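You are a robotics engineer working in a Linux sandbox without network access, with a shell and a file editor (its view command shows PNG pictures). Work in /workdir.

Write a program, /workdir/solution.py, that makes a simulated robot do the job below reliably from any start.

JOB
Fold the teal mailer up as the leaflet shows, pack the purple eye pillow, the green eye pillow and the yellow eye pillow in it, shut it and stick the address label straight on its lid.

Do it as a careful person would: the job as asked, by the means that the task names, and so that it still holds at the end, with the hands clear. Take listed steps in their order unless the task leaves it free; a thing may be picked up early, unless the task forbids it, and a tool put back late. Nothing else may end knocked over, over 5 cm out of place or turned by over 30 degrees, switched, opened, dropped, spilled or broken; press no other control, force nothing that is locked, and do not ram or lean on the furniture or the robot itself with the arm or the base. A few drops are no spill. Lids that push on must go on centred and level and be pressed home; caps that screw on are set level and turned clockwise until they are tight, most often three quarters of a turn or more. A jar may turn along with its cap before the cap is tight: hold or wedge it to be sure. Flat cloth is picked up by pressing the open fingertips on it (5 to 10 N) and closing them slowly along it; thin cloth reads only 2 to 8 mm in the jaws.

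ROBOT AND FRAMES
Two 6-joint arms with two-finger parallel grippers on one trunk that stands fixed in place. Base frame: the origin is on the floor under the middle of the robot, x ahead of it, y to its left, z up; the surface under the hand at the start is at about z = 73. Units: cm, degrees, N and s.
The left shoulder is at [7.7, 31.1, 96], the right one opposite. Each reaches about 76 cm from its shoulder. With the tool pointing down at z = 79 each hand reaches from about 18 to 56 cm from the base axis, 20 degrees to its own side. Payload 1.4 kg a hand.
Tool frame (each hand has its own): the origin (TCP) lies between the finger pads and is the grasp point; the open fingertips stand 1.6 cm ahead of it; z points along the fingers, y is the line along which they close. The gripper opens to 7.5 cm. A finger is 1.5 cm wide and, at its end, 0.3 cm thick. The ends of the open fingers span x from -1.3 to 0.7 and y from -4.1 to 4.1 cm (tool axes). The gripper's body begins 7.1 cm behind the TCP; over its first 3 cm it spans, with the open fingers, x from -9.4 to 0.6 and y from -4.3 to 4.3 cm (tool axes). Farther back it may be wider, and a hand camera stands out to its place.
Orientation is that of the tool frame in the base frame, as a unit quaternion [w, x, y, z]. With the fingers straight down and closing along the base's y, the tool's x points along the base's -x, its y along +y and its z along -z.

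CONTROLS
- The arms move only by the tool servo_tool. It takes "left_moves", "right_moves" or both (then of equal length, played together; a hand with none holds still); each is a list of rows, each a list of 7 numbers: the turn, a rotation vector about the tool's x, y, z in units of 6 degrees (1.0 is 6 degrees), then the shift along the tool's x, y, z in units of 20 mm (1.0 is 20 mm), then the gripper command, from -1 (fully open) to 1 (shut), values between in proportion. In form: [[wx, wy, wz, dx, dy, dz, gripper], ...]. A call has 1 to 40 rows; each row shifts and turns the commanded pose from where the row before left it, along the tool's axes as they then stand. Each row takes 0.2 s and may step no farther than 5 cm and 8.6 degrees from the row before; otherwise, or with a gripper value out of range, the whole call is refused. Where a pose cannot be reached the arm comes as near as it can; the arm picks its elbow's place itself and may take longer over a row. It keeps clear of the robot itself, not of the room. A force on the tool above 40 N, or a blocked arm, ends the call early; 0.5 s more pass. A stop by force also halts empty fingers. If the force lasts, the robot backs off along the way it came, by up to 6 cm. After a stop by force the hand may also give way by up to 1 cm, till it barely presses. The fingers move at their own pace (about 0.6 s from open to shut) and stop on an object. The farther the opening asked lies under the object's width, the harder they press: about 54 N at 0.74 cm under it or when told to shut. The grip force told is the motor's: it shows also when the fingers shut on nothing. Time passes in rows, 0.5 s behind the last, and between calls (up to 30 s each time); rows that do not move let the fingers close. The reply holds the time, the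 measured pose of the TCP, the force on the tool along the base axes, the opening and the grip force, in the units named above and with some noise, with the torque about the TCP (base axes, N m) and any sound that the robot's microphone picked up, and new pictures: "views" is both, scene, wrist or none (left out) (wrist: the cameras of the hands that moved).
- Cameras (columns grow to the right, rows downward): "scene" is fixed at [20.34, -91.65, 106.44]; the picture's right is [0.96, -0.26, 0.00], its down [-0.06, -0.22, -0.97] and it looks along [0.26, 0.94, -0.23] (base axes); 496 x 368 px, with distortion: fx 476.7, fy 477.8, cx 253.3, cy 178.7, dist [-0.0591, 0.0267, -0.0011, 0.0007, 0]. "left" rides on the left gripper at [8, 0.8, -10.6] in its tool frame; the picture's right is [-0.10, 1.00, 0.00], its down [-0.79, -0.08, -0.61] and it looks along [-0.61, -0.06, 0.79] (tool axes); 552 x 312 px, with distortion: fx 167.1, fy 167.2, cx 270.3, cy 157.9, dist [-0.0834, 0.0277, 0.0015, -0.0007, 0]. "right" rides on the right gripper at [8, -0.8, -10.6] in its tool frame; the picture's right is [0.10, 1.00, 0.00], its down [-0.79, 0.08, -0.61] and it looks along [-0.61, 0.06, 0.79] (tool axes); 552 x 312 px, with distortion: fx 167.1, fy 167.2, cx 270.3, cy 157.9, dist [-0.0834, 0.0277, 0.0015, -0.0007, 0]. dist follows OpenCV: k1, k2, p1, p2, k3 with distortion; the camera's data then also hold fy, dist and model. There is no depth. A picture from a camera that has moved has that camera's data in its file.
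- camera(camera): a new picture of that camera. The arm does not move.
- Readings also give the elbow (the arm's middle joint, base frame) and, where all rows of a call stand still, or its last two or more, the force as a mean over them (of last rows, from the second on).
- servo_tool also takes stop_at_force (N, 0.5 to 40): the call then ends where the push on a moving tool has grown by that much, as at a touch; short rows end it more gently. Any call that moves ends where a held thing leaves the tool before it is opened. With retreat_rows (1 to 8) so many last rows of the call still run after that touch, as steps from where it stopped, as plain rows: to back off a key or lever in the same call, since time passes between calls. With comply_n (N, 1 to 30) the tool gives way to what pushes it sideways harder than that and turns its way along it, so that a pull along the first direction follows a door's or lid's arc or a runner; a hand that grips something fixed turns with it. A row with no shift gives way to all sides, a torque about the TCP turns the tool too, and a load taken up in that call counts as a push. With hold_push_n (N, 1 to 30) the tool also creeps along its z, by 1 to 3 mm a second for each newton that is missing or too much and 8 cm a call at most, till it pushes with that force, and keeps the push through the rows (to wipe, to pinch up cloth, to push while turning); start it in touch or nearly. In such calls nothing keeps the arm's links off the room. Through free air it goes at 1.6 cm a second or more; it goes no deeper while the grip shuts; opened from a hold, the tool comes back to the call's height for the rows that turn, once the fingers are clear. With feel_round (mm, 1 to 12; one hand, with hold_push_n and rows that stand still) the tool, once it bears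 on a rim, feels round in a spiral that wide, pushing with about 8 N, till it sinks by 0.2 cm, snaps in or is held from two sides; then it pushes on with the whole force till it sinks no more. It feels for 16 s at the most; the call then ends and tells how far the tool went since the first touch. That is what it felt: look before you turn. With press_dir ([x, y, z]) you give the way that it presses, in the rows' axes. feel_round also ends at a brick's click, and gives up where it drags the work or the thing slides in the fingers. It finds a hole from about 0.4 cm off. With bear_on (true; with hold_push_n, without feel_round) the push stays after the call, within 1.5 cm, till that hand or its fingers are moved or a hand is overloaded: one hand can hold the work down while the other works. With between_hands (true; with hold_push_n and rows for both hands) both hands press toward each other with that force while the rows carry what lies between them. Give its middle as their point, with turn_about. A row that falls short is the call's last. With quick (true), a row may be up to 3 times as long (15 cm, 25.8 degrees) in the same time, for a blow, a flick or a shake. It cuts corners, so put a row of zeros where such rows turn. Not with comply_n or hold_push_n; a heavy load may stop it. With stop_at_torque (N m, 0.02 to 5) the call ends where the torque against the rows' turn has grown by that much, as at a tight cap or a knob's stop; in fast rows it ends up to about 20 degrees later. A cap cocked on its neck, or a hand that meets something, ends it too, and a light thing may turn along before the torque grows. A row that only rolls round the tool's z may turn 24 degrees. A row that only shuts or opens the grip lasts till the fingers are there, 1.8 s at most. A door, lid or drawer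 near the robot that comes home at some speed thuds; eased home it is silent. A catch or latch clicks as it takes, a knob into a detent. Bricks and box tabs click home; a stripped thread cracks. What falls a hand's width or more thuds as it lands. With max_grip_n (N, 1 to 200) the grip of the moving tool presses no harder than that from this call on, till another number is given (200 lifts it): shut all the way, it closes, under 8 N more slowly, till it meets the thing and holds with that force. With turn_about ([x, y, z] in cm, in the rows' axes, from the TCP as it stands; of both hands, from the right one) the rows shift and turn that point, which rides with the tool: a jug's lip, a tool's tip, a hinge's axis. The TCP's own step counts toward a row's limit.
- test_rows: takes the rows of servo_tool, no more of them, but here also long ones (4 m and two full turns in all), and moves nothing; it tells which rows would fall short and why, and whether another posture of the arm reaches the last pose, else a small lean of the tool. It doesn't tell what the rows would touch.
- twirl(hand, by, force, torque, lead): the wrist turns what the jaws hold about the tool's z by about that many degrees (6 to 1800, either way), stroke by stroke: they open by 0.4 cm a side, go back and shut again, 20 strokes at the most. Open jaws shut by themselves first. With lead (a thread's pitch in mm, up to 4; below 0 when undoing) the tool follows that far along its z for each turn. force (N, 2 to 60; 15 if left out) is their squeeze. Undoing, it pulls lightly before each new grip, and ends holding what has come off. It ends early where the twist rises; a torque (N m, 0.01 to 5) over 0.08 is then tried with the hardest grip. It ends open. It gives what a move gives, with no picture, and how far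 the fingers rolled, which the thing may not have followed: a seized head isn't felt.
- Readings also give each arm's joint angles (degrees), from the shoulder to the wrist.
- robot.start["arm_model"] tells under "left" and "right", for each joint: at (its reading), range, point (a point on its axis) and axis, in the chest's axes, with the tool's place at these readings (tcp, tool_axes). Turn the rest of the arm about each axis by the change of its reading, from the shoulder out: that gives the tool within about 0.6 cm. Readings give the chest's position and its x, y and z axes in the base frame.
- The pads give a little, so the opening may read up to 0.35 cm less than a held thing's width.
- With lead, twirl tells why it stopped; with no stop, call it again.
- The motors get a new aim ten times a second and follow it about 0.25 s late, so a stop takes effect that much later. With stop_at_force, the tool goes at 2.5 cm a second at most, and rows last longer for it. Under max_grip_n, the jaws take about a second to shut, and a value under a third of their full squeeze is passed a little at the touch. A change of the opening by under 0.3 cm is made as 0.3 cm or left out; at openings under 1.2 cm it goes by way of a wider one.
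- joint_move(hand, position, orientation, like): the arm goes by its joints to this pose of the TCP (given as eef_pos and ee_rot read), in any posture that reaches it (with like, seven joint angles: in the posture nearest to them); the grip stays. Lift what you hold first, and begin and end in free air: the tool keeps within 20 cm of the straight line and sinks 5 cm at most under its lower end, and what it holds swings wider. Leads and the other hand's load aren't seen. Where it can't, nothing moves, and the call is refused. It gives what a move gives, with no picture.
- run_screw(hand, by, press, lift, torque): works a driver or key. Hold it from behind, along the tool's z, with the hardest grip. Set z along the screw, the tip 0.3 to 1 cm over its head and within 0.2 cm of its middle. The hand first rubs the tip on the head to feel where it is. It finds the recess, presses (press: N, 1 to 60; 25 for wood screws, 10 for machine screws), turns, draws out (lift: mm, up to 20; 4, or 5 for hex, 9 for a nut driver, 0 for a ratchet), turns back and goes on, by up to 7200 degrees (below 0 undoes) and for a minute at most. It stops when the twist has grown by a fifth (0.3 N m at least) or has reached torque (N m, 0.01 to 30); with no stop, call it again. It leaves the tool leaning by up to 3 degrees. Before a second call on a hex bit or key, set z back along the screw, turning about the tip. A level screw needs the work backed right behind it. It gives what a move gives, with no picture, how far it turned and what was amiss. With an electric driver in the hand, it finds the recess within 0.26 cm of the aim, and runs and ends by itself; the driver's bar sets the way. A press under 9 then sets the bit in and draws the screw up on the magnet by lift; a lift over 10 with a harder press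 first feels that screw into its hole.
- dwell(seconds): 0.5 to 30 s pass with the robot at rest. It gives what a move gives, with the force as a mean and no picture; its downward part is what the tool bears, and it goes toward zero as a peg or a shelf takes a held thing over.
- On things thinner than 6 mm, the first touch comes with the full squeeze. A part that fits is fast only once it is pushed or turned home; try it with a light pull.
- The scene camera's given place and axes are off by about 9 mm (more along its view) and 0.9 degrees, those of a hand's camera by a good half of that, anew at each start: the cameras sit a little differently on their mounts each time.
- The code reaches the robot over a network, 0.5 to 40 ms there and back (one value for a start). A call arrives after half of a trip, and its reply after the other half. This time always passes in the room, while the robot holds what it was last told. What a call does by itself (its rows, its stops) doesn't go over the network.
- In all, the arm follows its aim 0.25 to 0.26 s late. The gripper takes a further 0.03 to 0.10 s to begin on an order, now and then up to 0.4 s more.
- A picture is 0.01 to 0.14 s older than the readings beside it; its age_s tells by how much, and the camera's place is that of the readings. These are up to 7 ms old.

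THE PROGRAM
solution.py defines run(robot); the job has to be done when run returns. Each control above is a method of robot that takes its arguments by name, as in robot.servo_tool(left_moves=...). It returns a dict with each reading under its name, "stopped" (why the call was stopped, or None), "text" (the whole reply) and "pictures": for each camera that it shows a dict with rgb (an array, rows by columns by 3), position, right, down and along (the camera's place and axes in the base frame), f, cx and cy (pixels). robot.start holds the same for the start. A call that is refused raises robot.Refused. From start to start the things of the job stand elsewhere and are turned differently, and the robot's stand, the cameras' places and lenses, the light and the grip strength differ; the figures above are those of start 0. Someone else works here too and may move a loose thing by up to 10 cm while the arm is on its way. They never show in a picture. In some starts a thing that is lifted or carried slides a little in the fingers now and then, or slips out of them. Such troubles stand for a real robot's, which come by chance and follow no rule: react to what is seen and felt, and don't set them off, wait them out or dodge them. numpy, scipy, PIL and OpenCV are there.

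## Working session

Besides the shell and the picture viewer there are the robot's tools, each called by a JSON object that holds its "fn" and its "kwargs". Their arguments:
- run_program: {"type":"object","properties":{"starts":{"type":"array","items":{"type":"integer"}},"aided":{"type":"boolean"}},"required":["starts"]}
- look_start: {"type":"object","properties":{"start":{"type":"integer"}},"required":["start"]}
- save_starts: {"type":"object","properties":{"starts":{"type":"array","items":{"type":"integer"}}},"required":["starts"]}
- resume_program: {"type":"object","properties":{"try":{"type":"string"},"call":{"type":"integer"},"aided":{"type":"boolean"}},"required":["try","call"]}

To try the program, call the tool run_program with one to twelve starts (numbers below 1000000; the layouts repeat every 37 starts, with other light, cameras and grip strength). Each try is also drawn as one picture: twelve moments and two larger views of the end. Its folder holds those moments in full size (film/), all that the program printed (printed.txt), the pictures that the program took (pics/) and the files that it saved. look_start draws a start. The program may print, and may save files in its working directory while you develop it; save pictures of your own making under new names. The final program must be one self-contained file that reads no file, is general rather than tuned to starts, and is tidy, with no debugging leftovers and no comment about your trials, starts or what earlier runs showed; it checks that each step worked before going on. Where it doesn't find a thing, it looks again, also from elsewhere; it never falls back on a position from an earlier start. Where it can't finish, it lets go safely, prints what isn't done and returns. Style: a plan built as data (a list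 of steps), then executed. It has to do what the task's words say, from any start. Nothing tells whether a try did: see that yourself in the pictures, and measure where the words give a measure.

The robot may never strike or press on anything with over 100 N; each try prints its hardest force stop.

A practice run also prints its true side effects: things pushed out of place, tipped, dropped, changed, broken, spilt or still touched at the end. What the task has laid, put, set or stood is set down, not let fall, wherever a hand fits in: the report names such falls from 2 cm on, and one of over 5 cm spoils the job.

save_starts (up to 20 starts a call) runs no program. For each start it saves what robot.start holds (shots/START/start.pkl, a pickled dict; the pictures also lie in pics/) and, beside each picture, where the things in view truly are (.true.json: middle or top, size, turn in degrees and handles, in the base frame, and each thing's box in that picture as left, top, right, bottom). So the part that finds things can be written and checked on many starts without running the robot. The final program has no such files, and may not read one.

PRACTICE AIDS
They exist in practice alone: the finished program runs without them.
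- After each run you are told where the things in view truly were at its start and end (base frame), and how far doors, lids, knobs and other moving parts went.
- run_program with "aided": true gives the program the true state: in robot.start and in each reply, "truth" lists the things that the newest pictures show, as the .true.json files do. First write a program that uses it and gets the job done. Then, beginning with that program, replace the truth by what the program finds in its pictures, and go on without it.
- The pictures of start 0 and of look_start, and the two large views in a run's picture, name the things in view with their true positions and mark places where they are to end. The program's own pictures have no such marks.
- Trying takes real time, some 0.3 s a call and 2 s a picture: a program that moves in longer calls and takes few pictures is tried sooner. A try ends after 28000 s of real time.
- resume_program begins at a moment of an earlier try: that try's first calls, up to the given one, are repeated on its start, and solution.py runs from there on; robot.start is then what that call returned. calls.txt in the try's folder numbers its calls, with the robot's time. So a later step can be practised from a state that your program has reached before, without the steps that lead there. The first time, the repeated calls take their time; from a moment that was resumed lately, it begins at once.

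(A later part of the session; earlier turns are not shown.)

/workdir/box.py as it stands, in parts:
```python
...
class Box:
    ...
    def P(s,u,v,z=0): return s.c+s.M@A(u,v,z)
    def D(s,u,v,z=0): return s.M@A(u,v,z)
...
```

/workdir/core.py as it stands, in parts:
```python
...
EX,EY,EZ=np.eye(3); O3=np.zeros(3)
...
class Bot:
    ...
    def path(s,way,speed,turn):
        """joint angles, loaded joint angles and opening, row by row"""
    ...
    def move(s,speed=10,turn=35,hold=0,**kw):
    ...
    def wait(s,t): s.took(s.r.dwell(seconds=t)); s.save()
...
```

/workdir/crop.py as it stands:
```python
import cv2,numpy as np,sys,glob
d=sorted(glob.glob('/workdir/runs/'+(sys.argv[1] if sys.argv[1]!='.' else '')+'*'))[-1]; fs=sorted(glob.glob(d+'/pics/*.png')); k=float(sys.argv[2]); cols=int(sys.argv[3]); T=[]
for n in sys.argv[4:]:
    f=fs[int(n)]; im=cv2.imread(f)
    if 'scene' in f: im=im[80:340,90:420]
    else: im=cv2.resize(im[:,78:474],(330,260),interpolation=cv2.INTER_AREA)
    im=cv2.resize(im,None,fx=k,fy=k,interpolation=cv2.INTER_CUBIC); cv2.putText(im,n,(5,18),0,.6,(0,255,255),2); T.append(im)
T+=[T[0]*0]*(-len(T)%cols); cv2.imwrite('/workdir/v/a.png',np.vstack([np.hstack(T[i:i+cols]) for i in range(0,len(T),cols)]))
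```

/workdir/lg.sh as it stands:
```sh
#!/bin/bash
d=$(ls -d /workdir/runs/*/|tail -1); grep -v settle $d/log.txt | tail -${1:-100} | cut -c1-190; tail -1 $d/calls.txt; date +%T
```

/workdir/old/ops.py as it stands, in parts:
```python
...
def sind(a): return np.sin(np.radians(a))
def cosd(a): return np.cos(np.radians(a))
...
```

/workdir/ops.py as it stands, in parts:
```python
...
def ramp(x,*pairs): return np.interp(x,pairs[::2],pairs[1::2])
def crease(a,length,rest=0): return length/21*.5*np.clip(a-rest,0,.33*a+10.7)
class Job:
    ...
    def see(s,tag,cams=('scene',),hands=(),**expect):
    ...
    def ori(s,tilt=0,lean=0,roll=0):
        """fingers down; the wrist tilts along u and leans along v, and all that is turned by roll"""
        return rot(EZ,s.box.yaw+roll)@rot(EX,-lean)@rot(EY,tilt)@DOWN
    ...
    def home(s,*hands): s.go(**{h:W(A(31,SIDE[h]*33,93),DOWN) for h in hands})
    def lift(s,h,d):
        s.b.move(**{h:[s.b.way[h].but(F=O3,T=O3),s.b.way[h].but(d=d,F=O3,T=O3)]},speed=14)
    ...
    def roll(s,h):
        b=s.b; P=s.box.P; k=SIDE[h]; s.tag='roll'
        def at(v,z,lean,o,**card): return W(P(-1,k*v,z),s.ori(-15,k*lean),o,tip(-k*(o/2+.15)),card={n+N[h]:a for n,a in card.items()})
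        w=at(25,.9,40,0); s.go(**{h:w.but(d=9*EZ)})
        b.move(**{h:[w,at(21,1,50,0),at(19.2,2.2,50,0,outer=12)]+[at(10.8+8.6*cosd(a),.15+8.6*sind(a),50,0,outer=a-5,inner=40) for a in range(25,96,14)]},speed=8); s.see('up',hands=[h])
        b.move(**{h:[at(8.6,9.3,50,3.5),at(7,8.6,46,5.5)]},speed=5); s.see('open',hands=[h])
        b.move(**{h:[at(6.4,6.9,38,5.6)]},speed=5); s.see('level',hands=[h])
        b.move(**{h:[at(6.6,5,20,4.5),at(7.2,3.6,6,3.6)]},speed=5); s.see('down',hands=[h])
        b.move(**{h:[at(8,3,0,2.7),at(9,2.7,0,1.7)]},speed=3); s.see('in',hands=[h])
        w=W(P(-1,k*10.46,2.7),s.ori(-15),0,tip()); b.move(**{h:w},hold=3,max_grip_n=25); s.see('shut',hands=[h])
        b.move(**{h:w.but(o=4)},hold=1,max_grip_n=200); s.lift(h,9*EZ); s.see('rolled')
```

```bash
cd /workdir && ./lg.sh | grep -v "right err" | cut -c1-150; python3 crop.py . 1.2 4 -12 -11 -10 -9 -8 -7 -6 -5 -4 -3 -2 -1
```

```text
resumed True
  pinch 6.37 6.02 [-0.24 -0.19 -0.03]
  slipped
[again] t=116.8 n=1 [39.8, 0.3, 73.2] -92.0 0 bw=74 lbe=-1 llwg=8 riw=29
  pinch 6.05 6.02 [ 0.19  0.05 -0.01]
[prised] t=133.8 n=2 [39.8, 0.3, 73.1] -92.0 0 bw=73 lbe=-1 lfe=14 llwg=8 riw=29
[tab] t=146.3 n=3 [39.8, 0.3, 73.1] -92.0 0 bw=73 lfe=30 rbe=-1 rfe=1
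     left err [-0.18  0.05  0.02] [0.5 0.  0. ] push [ 0.2 -1.5 -0.2] o 0.25 19.3 q [  2.  43. 134.  -0.  31.   4.]
[raised] t=153.2 n=4 [39.9, 0.3, 73.1] -93.0 0 bw=73 fw=65 lfe=30 rbe=-1
     left err [ 0.47  0.26 -0.23] [ 0.1 -2.9 -0.9] push [ 3.5 -2.2  1.2] o 0.28 15.0 q [  3.  46. 115.  32.  44.  47.]
[let go] t=156.2 n=5 [39.9, 0.3, 73.1] -93.0 0 bw=73 fw=34 lfe=18 rbe=-1
[pinched] t=167.6 n=6 [39.9, 0.3, 73.1] -93.0 0 bw=73 fw=87 rbe=-1
     left err [ 0.19 -0.05  0.21] [ 0.1 -0.6 -0.2] push [-0.2 -0.2 -0.7] o 0.23 56.3 q [ 38.  24. 121.  27.  86. -52.]
[tilted] t=169.2 n=7 [39.9, 0.3, 73.1] -93.0 0 bw=73 fw=109 rbe=-1
     left err [-0.09  0.17  0.06] [ 0.1 -0.2 -0.2] push [-0.  -0.2 -0.5] o 0.23 56.4 q [ 30.  44.  91.  58.  75. -61.]
[over] t=175.8 n=8 [39.9, 0.3, 73.1] -93.0 0 bw=73 fw=124 lbe=-1 lfe=1 lwt=1
     left err [-1.44  1.7   0.43] [3.8 3.2 0.6] push [ 4.3 -2.4 -7.6] o 3.52 1.9 q [ 33.  40.  97.  44.  84. -56.]
[free] t=178.9 n=9 [39.9, 0.3, 73.1] -93.0 0 bw=73 fw=71 lfe=7 riw=29 rlwg=-12
[ear over] t=201.8 n=10 [40.0, 0.3, 73.1] -93.0 0 bw=73 fw=64 lfe=144 lwt=1
     left err [-0.64 -0.06 -0.  ] [-0.   0.7 -0.5] push [-0.8 -1.2 -1.2] o 0.0 43.2 q [ 28.  35. 108.  36.  85.  82.]
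[ear] t=205.1 n=11 [40.0, 0.3, 73.1] -93.0 0 bw=73 fw=64 lfe=82 llwg=8 lwt=1
[ear over] t=216.4 n=12 [40.0, 0.3, 73.1] -93.0 0 bw=66 fw=64 lbe=128 lfe=82 llwg=8 lwt=1
     left err [ 0.5  -0.15  0.34] [-0.6 -1.3  0.1] push [ 2.  -2.3 -2. ] o 0.0 43.1 q [ 21.  33. 135. -38.  75.  39.]
[ear] t=219.5 n=13 [40.0, 0.3, 73.1] -93.0 0 bw=66 fw=64 lbe=72 llwg=8 lwt=1
  pinch 5.82 6.37 [-0.23  0.24 -0.02]
  slipped
[again] t=237.2 n=14 [40.0, 0.3, 73.1] -93.0 0 bw=68 fw=64 lbe=72 lfe=82 liw=13 lwt=-2
  pinch 6.28 6.37 [-0.47  0.04  0.02]
  slipped
[again] t=253.6 n=15 [40.0, 0.3, 73.1] -93.0 0 bw=76 fw=65 lbe=72 lfe=82 liw=12 lwt=-2
  pinch 6.3 6.37 [-0.09 -0.15  0.02]
  slipped
[again] t=270.7 n=16 [40.0, 0.3, 73.1] -93.0 0 bw=76 fw=66 lbe=72 lfe=82 liw=17
149 270.7 s camera
21:15:51
```

```bash
cd /workdir && cat > solution.py <<'E'
import sys; sys.path.insert(0,'/workdir')
from ops import *
def run(robot):
    j=Job(robot); b=j.b; D=j.box.D; P=j.box.P
    j.lift('left',6*EZ); j.roll('left'); j.lift('right',12*EZ); j.home('right'); j.see('end',('scene','left'))
E
sed -i "s/w=at(25,.9,40,0); s.go/w=at(25.3,.7,45,0); s.go/; s/at(21,1,50,0),at(19.2,2.2/at(21,.9,50,0),at(19.2,2.2/" ops.py; python3 mock.py 30 044 149 | grep -v innerL
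```

```text
dry run: 12 calls 21 s
```

{"fn": "resume_program", "kwargs": {"try": "044_start30", "call": 149, "aided": true}}

```text
start 30: the program ran to its end; ended at 292 s after 21 calls; force stops 0; side effects: order box left inner is still touched; picture: runs/045_start30/film.png
truly, at the start (base frame, cm): teal mailer middle [36.7, -0.6, 73.1], turned -88.0 degrees; eye pillow middle [27.8, 32.5, 73.9], turned 168.0 degrees; teal mailer inside top [37.1, -0.6, 73.3], turned -88.0 degrees; eye pillow middle [40.8, 34.3, 73.9], turned -74.0 degrees; eye pillow middle [60.6, 27.5, 73.9], turned 162.0 degrees; address label middle [46.6, -32.0, 80.5], turned -115.0 degrees; foam insert middle [36.7, 53.5, 75.3], turned -89.0 degrees; teal mailer front wall middle [26.8, -1.0, 73.1], turned to 0.0 degrees (shut 90.0, open 0.0); teal mailer right front ear middle [27.5, -14.5, 73.1], turned to -0.0 degrees (shut 90.0, open 0.0); gift tray middle [36.7, 72.0, 75.1], turned -90.0 degrees; teal mailer right outer wall middle [37.3, -14.7, 73.1], turned to 0.0 degrees (shut 90.0, open 0.0); teal mailer left front ear middle [26.3, 12.4, 73.1], turned to -0.0 degrees (shut 90.0, open 0.0); teal mailer right wall top middle [37.4, -18.3, 73.1], turned to 0.0 degrees (shut 90.0, open 0.0); teal mailer left outer wall middle [36.1, 13.5, 73.1], turned to 0.0 degrees (shut 90.0, open 0.0); teal mailer back wall middle [46.6, -0.2, 73.1], turned to -0.0 degrees (shut 90.0, open 0.0); teal mailer right inner wall middle [37.6, -21.8, 73.1], turned to 0.0 degrees (shut 90.0, open 0.0)
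truly, at the end (base frame, cm): teal mailer middle [40.0, 0.2, 73.1], turned -94.0 degrees; eye pillow middle [27.8, 32.5, 73.9], turned 168.0 degrees; teal mailer inside top [40.4, 0.1, 73.3], turned -94.0 degrees; eye pillow middle [40.8, 34.3, 73.9], turned -74.0 degrees; eye pillow middle [61.2, 22.4, 73.9], turned 164.0 degrees; address label middle [46.6, -32.0, 80.5], turned -115.0 degrees; teal mailer left inner wall middle [40.7, 10.3, 82.6], turned to 46.8 degrees (shut 90.0, open 0.0); teal mailer left wall top middle [40.8, 12.4, 79.9], turned to 6.7 degrees (shut 90.0, open 0.0); teal mailer left front ear middle [35.5, 11.3, 77.2], turned to 84.0 degrees (shut 90.0, open 0.0); teal mailer left outer wall middle [40.7, 11.7, 76.3], turned to 78.0 degrees (shut 90.0, open 0.0); teal mailer left back ear middle [45.9, 10.6, 77.2], turned to 84.0 degrees (shut 90.0, open 0.0); teal mailer left lid wing middle [52.5, 11.5, 85.3], turned to 8.3 degrees (shut 90.0, open 0.0); teal mailer front wall middle [32.1, 0.7, 76.1], turned to 66.0 degrees (shut 90.0, open 0.0); teal mailer lid middle [52.0, -0.6, 85.0], turned to -0.1 degrees (shut 90.0, open 0.0); teal mailer back wall middle [48.0, -0.3, 76.1], turned to 65.7 degrees (shut 90.0, open 0.0); teal mailer tuck flap middle [55.9, -0.8, 93.5], turned to 0.2 degrees (shut 90.0, open 0.0)
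truly, parts that move: teal mailer front wall turns from 90 (shut) to 0 (open) degrees: 0 at the start, 0 to 124.1 on the way, 66 at the end; teal mailer right front ear turns from 90 (shut) to 0 (open) degrees: -0 at the start, -0 to 1.1 on the way, 0.5 at the end; teal mailer right outer wall turns from 90 (shut) to 0 (open) degrees: 0 at the start, 0 to 0.5 on the way, 0.4 at the end; teal mailer left front ear turns from 90 (shut) to 0 (open) degrees: -0 at the start, -0.1 to 143.9 on the way, 84 at the end; teal mailer right wall top turns from 90 (shut) to 0 (open) degrees: 0 at the start, 0 to 1 on the way, 0.8 at the end; teal mailer left outer wall turns from 90 (shut) to 0 (open) degrees: 0 at the start, -0.1 to 99.4 on the way, 78 at the end; teal mailer back wall turns from 90 (shut) to 0 (open) degrees: -0 at the start, -0 to 80.9 on the way, 65.7 at the end; teal mailer right inner wall turns from 90 (shut) to 0 (open) degrees: 0 at the start, 0 to 28.9 on the way, 28.7 at the end
```

```bash
cd /workdir && ./lg.sh | grep -v "right err" | cut -c1-150; python3 crop.py . 1.4 3 -9 -8 -7 -6 -5 -4 -3 -2 -1
```

```text
resumed True
[up] t=278.9 n=1 [40.0, 0.3, 73.1] -93.0 0 bw=70 fw=66 lbe=89 lfe=89 liw=24 low=88 lwt=5
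     left err [ 0.11  0.29 -0.04] [ 0.9 -0.1  0.5] push [ 0.3 -2.  -0.7] o 0.0 41.4 q [  8.  25. 129.  -5.  46.  28.]
[open] t=280.1 n=2 [40.0, 0.3, 73.1] -93.0 0 bw=70 fw=66 lbe=106 lfe=104 liw=39 low=96 lwt=12
     left err [ 0.03 -0.    0.61] [-1.3 -0.2 -0.3] push [ 1.8 -4.1 -3.8] o 5.52 0.5 q [ 12.  27. 129.  -8.  49.  29.]
[level] t=281.0 n=3 [40.0, 0.3, 73.1] -93.0 0 bw=69 fw=66 lbe=109 lfe=107 liw=56 low=97 lwt=15
     left err [ 0.06 -0.13  1.1 ] [-2.3  0.  -0.4] push [ 2.2 -5.1 -6.3] o 5.52 1.3 q [ 15.  27. 127.  -4.  57.  29.]
[down] t=282.6 n=4 [40.0, 0.3, 73.1] -94.0 0 bw=68 fw=66 lbe=111 lfe=110 liw=70 low=98 lwt=10
     left err [ 0.09 -0.86  3.59] [-3.5 -0.2 -0.6] push [  6.5  -6.5 -21.3] o 3.63 0.1 q [ 30.  26. 112.  22.  89.  31.]
[in] t=283.7 n=5 [40.0, 0.2, 73.1] -94.0 0 bw=68 fw=67 lbe=112 lfe=112 liw=72 low=99 lwt=9
     left err [ 0.23 -1.3   4.35] [-4.  -0.6 -0.6] push [  8.   -4.3 -26. ] o 1.86 10.7 q [ 31.  27. 109.  25.  94.  30.]
[shut] t=285.0 n=6 [40.0, 0.2, 73.1] -94.0 0 bw=67 fw=67 lbe=118 lfe=118 liw=61 low=99 lwt=16
     left err [ 0.67 -1.41  4.45] [-4.  -1.8 -1. ] push [  7.8  -3.2 -25.1] o 0.0 26.1 q [ 31.  27. 110.  24.  94.  29.]
[rolled] t=287.7 n=7 [40.0, 0.2, 73.1] -94.0 0 bw=66 fw=66 lbe=84 lfe=84 liw=46 low=78 lwt=7
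[end] t=292.2 n=9 [40.0, 0.2, 73.1] -94.0 0 bw=66 fw=66 lbe=84 lfe=84 liw=47 llwg=8 low=78 lwt=7
170 292.2 s camera
21:20:55
```

View /workdir/v/a.png

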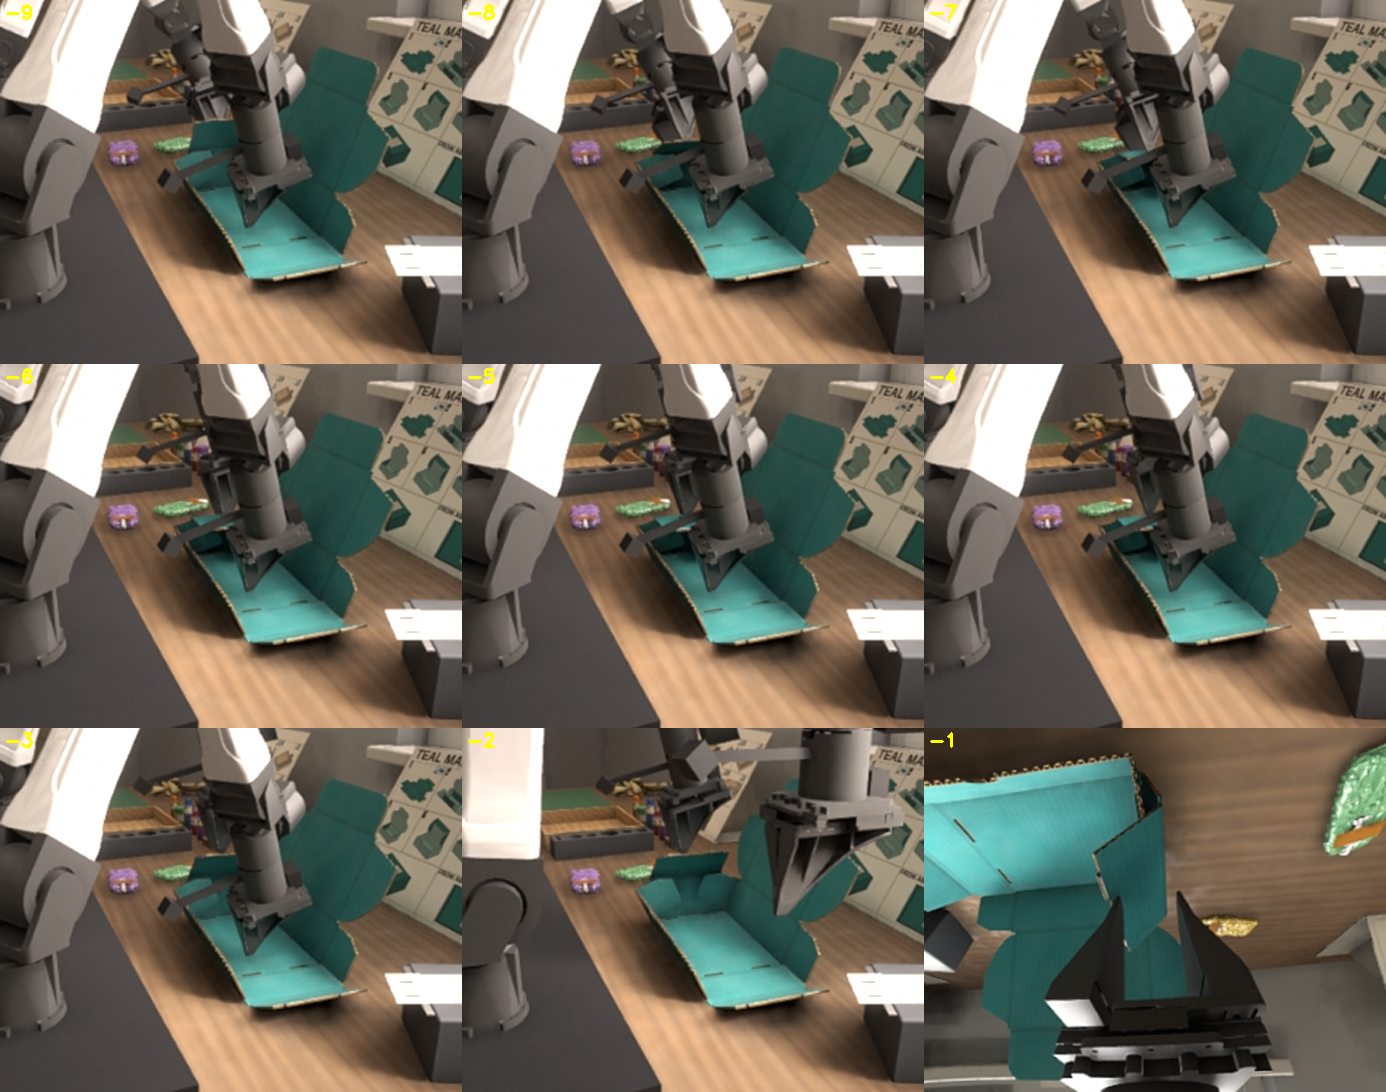

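```bash
cd /workdir && grep -n " 17[5-9]\.[0-9] s" runs/044_start30/calls.txt | tr '\n' ' '; cat > solution.py <<'E'
import sys; sys.path.insert(0,'/workdir')
from ops import *
def at(s,a,rest=0,F=0,r=5.2):
    e=s.box.D(-cosd(a),0,sind(a)); n=s.box.D(-sind(a),0,-cosd(a))
    return W(s.box.P(-6.65,5,.15)+r*e+.35*n,s.ori(-10,-ramp(a,20,15,60,15,170,5),-90),0,tip(),-n*(F+crease(a,21,rest)/r),card={'front':a})
def run(robot):
    s=Job(robot); b=s.b; w=at(s,50,80); b.move(left=[w.but(d=7*EZ-2*EX),w])
    b.move(left=[at(s,a,70) for a in range(60,141,10)],speed=8); s.see('140',hands=['left'])
    for a,F in((150,2),(155,6),(160,10),(165,16)): b.move(left=at(s,a,0,F),speed=4); s.see(str(a),hands=['left'])
    b.wait(3); b.move(left=[at(s,a,95) for a in (150,130,110,90,70)],speed=8); s.lift('left',9*EZ); s.see('free',('scene','left'))
E
```

```text
98:98 175.8 s dwell 99:99 175.9 s camera 100:100 177.4 s servo_tool 101:101 178.9 s servo_tool 102:102 178.9 s camera 
```

```bash
cd /workdir; cat solution.py; echo ------; cat core.py
```

```text
import sys; sys.path.insert(0,'/workdir')
from ops import *
def at(s,a,rest=0,F=0,r=5.2):
    e=s.box.D(-cosd(a),0,sind(a)); n=s.box.D(-sind(a),0,-cosd(a))
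    return W(s.box.P(-6.65,5,.15)+r*e+.35*n,s.ori(-10,-ramp(a,20,15,60,15,170,5),-90),0,tip(),-n*(F+crease(a,21,rest)/r),card={'front':a})
def run(robot):
    s=Job(robot); b=s.b; w=at(s,50,80); b.move(left=[w.but(d=7*EZ-2*EX),w])
    b.move(left=[at(s,a,70) for a in range(60,141,10)],speed=8); s.see('140',hands=['left'])
    for a,F in((150,2),(155,6),(160,10),(165,16)): b.move(left=at(s,a,0,F),speed=4); s.see(str(a),hands=['left'])
    b.wait(3); b.move(left=[at(s,a,95) for a in (150,130,110,90,70)],speed=8); s.lift('left',9*EZ); s.see('free',('scene','left'))
------
import numpy as np, cv2, pickle, time, glob, copy
from scipy.spatial.transform import Rotation as Rot
from scipy.spatial import cKDTree
LOG=None
def log(*a):
    global LOG
    if LOG is None: LOG=open('log.txt','w')
    np.set_printoptions(precision=2,suppress=True,linewidth=220)
    print(*[round(float(x),2) if isinstance(x,float) else x for x in a],file=LOG,flush=True)
EX,EY,EZ=np.eye(3); O3=np.zeros(3)
HANDS=('left','right'); SIDE={'left':1,'right':-1}; OTHER={'left':'right','right':'left'}
def A(*v): return np.array(v,float)
def sind(a): return np.sin(np.radians(a))
def cosd(a): return np.cos(np.radians(a))
def rv(v): return Rot.from_rotvec(np.asarray(v,float)).as_matrix()
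def logR(R): return Rot.from_matrix(R).as_rotvec()
def unit(v): v=np.asarray(v,float); return v/np.linalg.norm(v,axis=-1,keepdims=True)
def rot(axis,deg): return rv(np.multiply.outer(np.radians(deg),unit(axis)))
def quat(q): return Rot.from_quat([q[1],q[2],q[3],q[0]]).as_matrix()
def cross(a,b): return np.cross(a,b)
def tr(R): return np.swapaxes(R,-1,-2)
def mv(R,v): return (R@np.asarray(v,float)[...,None])[...,0]
def frame(z,x=None,y=None):
    z=unit(z)
    if x is not None: x=np.asarray(x,float); x=unit(x-z*(x@z)); y=cross(z,x)
    else: y=np.asarray(y,float); y=unit(y-z*(y@z)); x=cross(y,z)
    return np.column_stack([x,y,z])
KP=A(80,80,80,10,10,10)
RANGE=A((-148,173),(-88,118),(2,175),(-88,88),(2,178),(-118,118))
PLAY=A(.22,.32,.3,.28,.3,.25)
WRIST=A(4.4,0,16.63); FORE=A(-6,0,24.5)
def hand_balls(o,k):
    S=[]
    for s in(-1,1):
        for z,xm,th in((1.3,-.9,.35),(0,-1.6,.6),(-1.5,-2.6,1.0),(-3,-4,1.4),(-4.5,-5.6,1.9),(-6,-7.6,2.4)):
            r=max(th/2,.3); S+=[(x,s*(o/2+th/2),z,r,0) for x in np.linspace(xm+r,.6-r,max(2,int((.6-xm)/1.2)))]
    S+=[(x,y,-8.6,1.6,1) for x in(-7.9,-5.5,-3.3,-.9) for y in(-3.3,-1.1,1.1,3.3)]
    S+=[(-4.4,0,z,3,2) for z in(-12,-14.5,-17,-19)]+[(x,0,-11,1,3) for x in(0,2,4,6)]+[(8.5,.8*k,-11.2,1.8,3)]
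    return np.array(S)
NAMES=['finger','plate','motor','camera','wrist','forearm','upper']
class Arm:
    def __init__(s,start,h):
        s.k=SIDE[h]; s.base=A(*start['chest position'])+A(6,30*s.k,0); s.x=np.zeros(24); s.dp=O3; s.dR=np.eye(3)
    def chain(s,q):
        q=np.moveaxis(q,-1,0); R1=rot(EZ,-s.k*q[0]); R2,R3,R4=(R1@rot(EY,a) for a in np.cumsum(q[1:4],0)); R5=R4@rot(EX,s.k*(90-q[4])); R=R5@rot(EZ,-s.k*q[5])
        P2=s.base+2*R1[...,0]; P3=P2+26.4*R2[...,2]; P4=P3+R3@FORE; P5=P4+7.39*R4[...,2]
        return P5+R@WRIST,R,np.stack([P2*0+s.base,P2,P3,P4,P5,P5],-2),np.stack([-s.k*R1[...,2],R1[...,1],R1[...,1],R1[...,1],-s.k*R4[...,0],-s.k*R[...,2]],-2)
    def inverse(s,p,R):
        C=p-R@WRIST-s.base; yaw=np.degrees(np.arctan2(C[...,1],C[...,0])); M=rot(EZ,-yaw)@R
        pitch=np.degrees(np.arctan2(M[...,0,2],M[...,2,2])+np.pi/4)%360-45
        r=np.hypot(C[...,0],C[...,1])-2-7.39*sind(pitch); z=C[...,2]-7.39*cosd(pitch); L=np.linalg.norm(FORE)
        bend=np.arccos(np.clip((r*r+z*z-26.4**2-L*L)/(2*26.4*L),-1,1))
        q2=np.degrees(np.arctan2(r,z)-np.arctan2(L*np.sin(bend),26.4+L*np.cos(bend))); q3=np.degrees(bend-np.arctan2(FORE[0],FORE[2]))
        return np.stack([-s.k*yaw,q2,q3,pitch-q2-q3,90+s.k*np.degrees(np.arcsin(np.clip(M[...,1,2],-1,1))),-s.k*np.degrees(np.arctan2(M[...,1,0],M[...,1,1]))],-1)
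    def model(s,q,x):
        p,R,P,Ax=s.chain(q+x[:6]+x[18:24]*(q-A(30,40,95,40,90,0))/57); B=rv(np.radians(x[15:18])); R=B@R; o=s.base-4.1*EZ
        return o+x[12:15]+(p-o)@B.T+R@x[6:9],R@rv(np.radians(x[9:12]))
    def true(s,q): p,R=s.model(q,s.x); return p+s.dp,s.dR@R
    def solve(s,p,R):
        pn,Rn=p,R
        for _ in range(6):
            q=s.inverse(pn,Rn); pt,Rt=s.true(q); pn=pn+p-pt; Rn=R@tr(Rt)@Rn
        return q
    def margin(s,q):
        m=np.minimum(q-RANGE[:,0],RANGE[:,1]-q); m[...,2]=np.minimum(m[...,2],q[...,2]-25); return m
    def sag(s,q,F,at,T=O3):
        p,R,P,Ax=s.chain(q); return np.degrees((mv(cross(Ax,(p+mv(R,at))[...,None,:]-P),F)/100+mv(Ax,T))/KP)
    def balls(s,q,o):
        p,R=s.true(q); _,_,P,Ax=s.chain(q); H=hand_balls(o,s.k); t=np.linspace(0,1,8)[:,None]; P=P[...,None,:]; Ax=Ax[...,None,:]
        d=unit(P[...,3,:,:]-P[...,2,:,:]); k=P[...,2,:,:]+d*1.4+cross(d,Ax[...,2,:,:])*5.8
        C=np.concatenate([p[...,None,:]+H[:,:3]@tr(R),P[...,4,:,:]+s.k*5.45*Ax[...,4,:,:],P[...,3,:,:],k+(P[...,3,:,:]-k)*t,P[...,1,:,:]+(P[...,2,:,:]-P[...,1,:,:])*t],-2)
        return C,np.r_[H[:,3],3.4,4,[3.3]*8,[3.8]*8],np.r_[H[:,4],4,4,[5]*8,[6]*8].astype(int)
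class W:
    """waypoint: tool point `at` at p, orientation R, opening o, pushing with F"""
    def __init__(s,p,R,o=None,at=O3,F=O3,T=O3,joint=False,card=None): s.card=card;s.joint=joint;s.p=np.array(p,float);s.R=R;s.o=o;s.at=np.array(at,float);s.F=np.array(F,float);s.T=np.array(T,float)
    def point(s,at=O3): return s.p+s.R@(np.asarray(at,float)-s.at)
    def but(s,d=O3,**k):
        w=copy.copy(s); w.p=w.p+d; w.joint=False
        for a,v in k.items(): setattr(w,a,np.array(v,float) if a in('F','T','p') else v)
        return w
class Block:
    def __init__(s,c,yaw,size,room=1.,lean=0): s.c=A(*c); s.R=rot(EZ,yaw)@rot(EY,lean); s.half=A(*size)/2; s.room=room; s.yaw=yaw
    def distance(s,P):
        d=np.abs((P-s.c)@s.R)-s.half; return np.linalg.norm(np.maximum(d,0),axis=-1)+np.minimum(d.max(-1),0)
def tip(y=0.,x=-.2): return A(x,y,1.6)
def gaps(arm,q,o,other=None,cloud=None,fingers=False,blocks={}):
    """room to spare, by kind: all above 0 is good"""
    q=np.atleast_2d(q); C,r,n=arm.balls(q,o); m=arm.margin(q).min(0); out={'q%d'%(m.argmin()+1):(m.min()-4)/3}
    def put(name,D,sel): D=np.where(sel,D,99).min(0); out[name+':'+NAMES[n[D.argmin()]]]=D.min()
    put('table',C[...,2]-r-74.2,n>0)
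    put('shelf',np.hypot(np.maximum(C[...,0]-16.5,0),np.maximum(C[...,2]-83.4,0))-r-2,n<5)
    put('shoulder',np.linalg.norm(np.maximum(np.abs(np.abs(C)-A(8,30,90))-A(7,5,9),0),axis=-1)-r-2,n<4)
    if other is not None: put('arm',(np.linalg.norm(C[:,:,None]-other[0],axis=-1)-other[1]).min(-1)-r-2.2,n>=0)
    for k,c in (cloud or {}).items(): put(k,cKDTree(c).query(C)[0]-r-.5,n>=(0 if fingers else 1))
    for k,b in blocks.items(): put(k,b.distance(C)-r-b.room,n>=0)
    return out
def worst(g,lim=0): return ' '.join(f'{k}={v:.1f}' for k,v in sorted(g.items(),key=lambda e:e[1]) if v<lim)
SKIP=('pictures','text','truth','arm_model')
class Bot:
    def __init__(s,robot):
        s.r=robot; s.last=robot.start; s.mock=type(robot).__name__=='Mock'
        if s.mock: KP[:]=1e5; PLAY[:]=0
        s.arm={h:Arm(robot.start,h) for h in HANDS}
        s.cmd={}; s.way={}; s.qw={}; s.truth={}; s.t0=time.time(); s.rec=[]; s.mem={}; s.hist=[]; s.mount={}; s.watch=None; s.lead={}; s.trim={}
        for h in HANDS: s.sync(h); s.way[h].o=7.5
        s.note(robot.start)
        if s.last['clock']>0:
            best=None
            for f in sorted(glob.glob('/workdir/runs/*/state2.pkl'))[::-1]:
                for e in pickle.load(open(f,'rb')):
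                    if abs(e['last']['clock']-s.last['clock'])<.35 and all(np.abs(np.array(e['last'][h+'_eef_pos'])-s.last[h+'_eef_pos']).max()<.25 for h in HANDS): best=e
                if best: break
            if best: s.__dict__.update({k:v for k,v in best.items() if k!='last'})
            log('resumed',best is not None)
    def save(s):
        if s.mock: return
        s.hist.append(copy.deepcopy(dict(last={k:v for k,v in s.last.items() if k not in SKIP},**{k:getattr(s,k) for k in('cmd','way','qw','mem','arm','mount','lead','trim')})))
        pickle.dump(s.hist,open('state2.pkl','wb'))
    def note(s,r):
        for t in r.get('truth') or []: s.truth[t['name'].replace('teal mailer ','')]=t
    def read(s,h): return np.array(s.last[h+'_eef_pos']),quat(s.last[h+'_ee_rot'])
    def q(s,h): return s.arm[h].inverse(*s.read(h))
    def pose(s,h): return s.arm[h].true(s.q(h))
    def point(s,h,at): p,R=s.pose(h); return p+R@at
    def force(s,h): return np.array(s.last[h+'_ft_force'])
    def push(s,h,at=None):
        """force at the tool point from the joints' lag"""
        a=s.arm[h]; q=s.q(h); qc=a.inverse(*s.cmd[h]); p,R,P,Ax=a.chain(q)
        J=cross(Ax,p+R@(s.way[h].at if at is None else at)-P)/100; w=A(1,1,1,3,3,3)
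        return np.linalg.lstsq(J*w[:,None],np.radians(qc-q)*KP*w,rcond=None)[0]
    def sync(s,h):
        o=s.way[h].o if h in s.way else None
        s.cmd[h]=s.read(h); s.qw[h]=s.q(h); s.way[h]=W(*s.pose(h),o); s.lead[h]=np.zeros(6); s.trim[h]=np.zeros(6)
    def rebase(s,h):
        """after the arm's model changed"""
        w=s.way[h]; p,R=s.arm[h].true(s.qw[h]); s.way[h]=w.but(p=p+R@w.at,R=R)
    def took(s,r):
        s.last=r; s.note(r)
        extra=[l for l in r['text'].split('\n') if l and not l.startswith(('left_','right_','clock','chest','left joints','right joints','stops so far'))]
        if extra or r['stopped']: log('   !!',r['stopped'] or extra)
        return r
    def path(s,way,speed,turn):
        """joint angles, loaded joint angles and opening, row by row"""
        n=len(next(iter(way.values()))); cur={h:s.way[h] for h in way}; q={h:s.qw[h] for h in way}; out={h:([],[],[]) for h in way}
        for i in range(n):
            k=1; end={}
            for h in way:
                a,b=cur[h],way[h][i]; end[h]=s.arm[h].solve(b.point(),b.R)
                if b.o is None: b=way[h][i]=b.but(o=a.o)
                k=max(k,np.abs(end[h]-q[h]).max()/max(turn,40)*5,np.linalg.norm(b.p-a.point(b.at))/speed*5,np.degrees(np.linalg.norm(logR(a.R.T@b.R)))/turn*5,np.linalg.norm(b.F-a.F)/4)
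            k=int(np.ceil(k-1e-3)); t=np.arange(1,k+1)[:,None]/k
            for h in way:
                a,b=cur[h],way[h][i]; arm=s.arm[h]; R=a.R@rv(logR(a.R.T@b.R)*t)
                Q=q[h]+(end[h]-q[h])*t if b.joint else arm.solve(a.point(b.at)*(1-t)+b.p*t-R@b.at,R)
                if s.watch: s.watch(h,Q,b)
                if not s.mock and arm.margin(Q).min()<0: log('   UNREACHABLE',h,i,b.p,Q[arm.margin(Q).min(1).argmin()]); raise RuntimeError('unreachable')
                if b.joint: s.trim[h]=np.zeros(6)
                lead=[]
                for d in np.diff(Q,axis=0,prepend=[q[h]]): s.lead[h]=np.clip(s.lead[h]+1.5*d,-PLAY,PLAY); lead.append(s.lead[h])
                out[h][0].extend(Q); out[h][1].extend(Q+lead+s.trim[h]+arm.sag(Q,a.F*(1-t),a.at,a.T*(1-t))+arm.sag(Q,b.F*t,b.at,b.T*t)); out[h][2].extend([b.o]*k)
                cur[h]=b; q[h]=end[h]
        return out,cur,q
    def rows(s,way,speed,turn,hold):
        path,cur,q=s.path(way,speed,turn); out={h:[] for h in way}; cmd={h:s.cmd[h] for h in way}; pose={h:s.arm[h].chain(np.array(path[h][1]))[:2] for h in way}
        for i in range(len(next(iter(path.values()))[0])):
            step={h:(pose[h][0][i]-cmd[h][0],logR(cmd[h][1].T@pose[h][1][i])) for h in way}
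            m=int(max(max(np.linalg.norm(d)/4.8,np.degrees(np.linalg.norm(w))/8.4) for d,w in step.values()))+1
            for h,(d,w) in step.items():
                out[h]+=[[*(np.degrees(w)/6/m),*((cmd[h][1]@rv(w*l/m)).T@d/m/2),float(np.clip(1-path[h][2][i]/3.75,-1,1))] for l in range(m)]
                cmd[h]=pose[h][0][i],pose[h][1][i]
        for h in way: out[h]+=[[0]*6+out[h][-1][6:]]*hold
        return out,cur,q,cmd
    def move(s,speed=10,turn=35,hold=0,**kw):
        way={h:kw.pop(h) for h in HANDS if h in kw}; way={h:list(w) if isinstance(w,(list,tuple)) else [w] for h,w in way.items()}
        rows,cur,q,cmd=s.rows(way,speed,turn,hold)
        for a in range(0,len(next(iter(rows.values()))),40):
            r=s.took(s.r.servo_tool(**{h+'_moves':[[float(x) for x in w] for w in rows[h][a:a+40]] for h in way},**kw))
            bad=r['stopped'] or 'out of reach' in r['text']
            if bad: break
        s.way.update(cur); s.qw.update(q); s.cmd.update(cmd)
        if bad:
            for h in (HANDS if r['stopped'] else way): s.sync(h)
        s.save()
        if 'out of reach' in r['text']: raise RuntimeError('fell short')
        return not bad
    def settle(s,h,tol=.12):
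        w=s.way[h]
        for i in range(3):
            p,R=s.pose(h); miss=max(np.linalg.norm(p+R@w.at-w.p),np.linalg.norm(logR(R@w.R.T))*10); log('    settle',h,p+R@w.at-w.p,np.degrees(logR(R@w.R.T)))
            if miss<tol: break
            s.trim[h]=s.trim[h]+s.qw[h]-s.q(h); s.move(**{h:w.but()})
    def wait(s,t): s.took(s.r.dwell(seconds=t)); s.save()
    def look(s,cam):
        r=s.r.camera(camera=cam); s.note(r)
        s.rec.append(dict(cam=cam,pic=r['pictures'][cam],read={k:v for k,v in s.last.items() if k not in SKIP},truth=r.get('truth')))
        pickle.dump(s.rec,open('rec.pkl','wb'))
        return r['pictures'][cam]
    def state(s,tag='',cams=('scene',),hands=HANDS):
        s.truth={}
        for c in cams: s.look(c)
        m=s.truth.get('teal mailer',{})
        log(f'[{tag}] t={s.last["clock"]} n={len(s.rec)}',m.get('centre'),m.get('yaw'),m.get('tilt'),' '.join(''.join(w[0] for w in k.split())+('' if 'wing' not in k else 'g')+'=%d'%round(v['now']) for k,v in sorted(s.truth.items()) if 'now' in v and abs(v['now'])>1))
        for h in hands:
            w=s.way[h]; p,R=s.pose(h)
            log('    ',h,'err',p+R@w.at-w.p,np.degrees(logR(R@w.R.T)).round(1),'push',s.push(h).round(1),'o',s.last[h+'_opening'],s.last[h+'_grip_force'],'q',s.q(h).round())
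```

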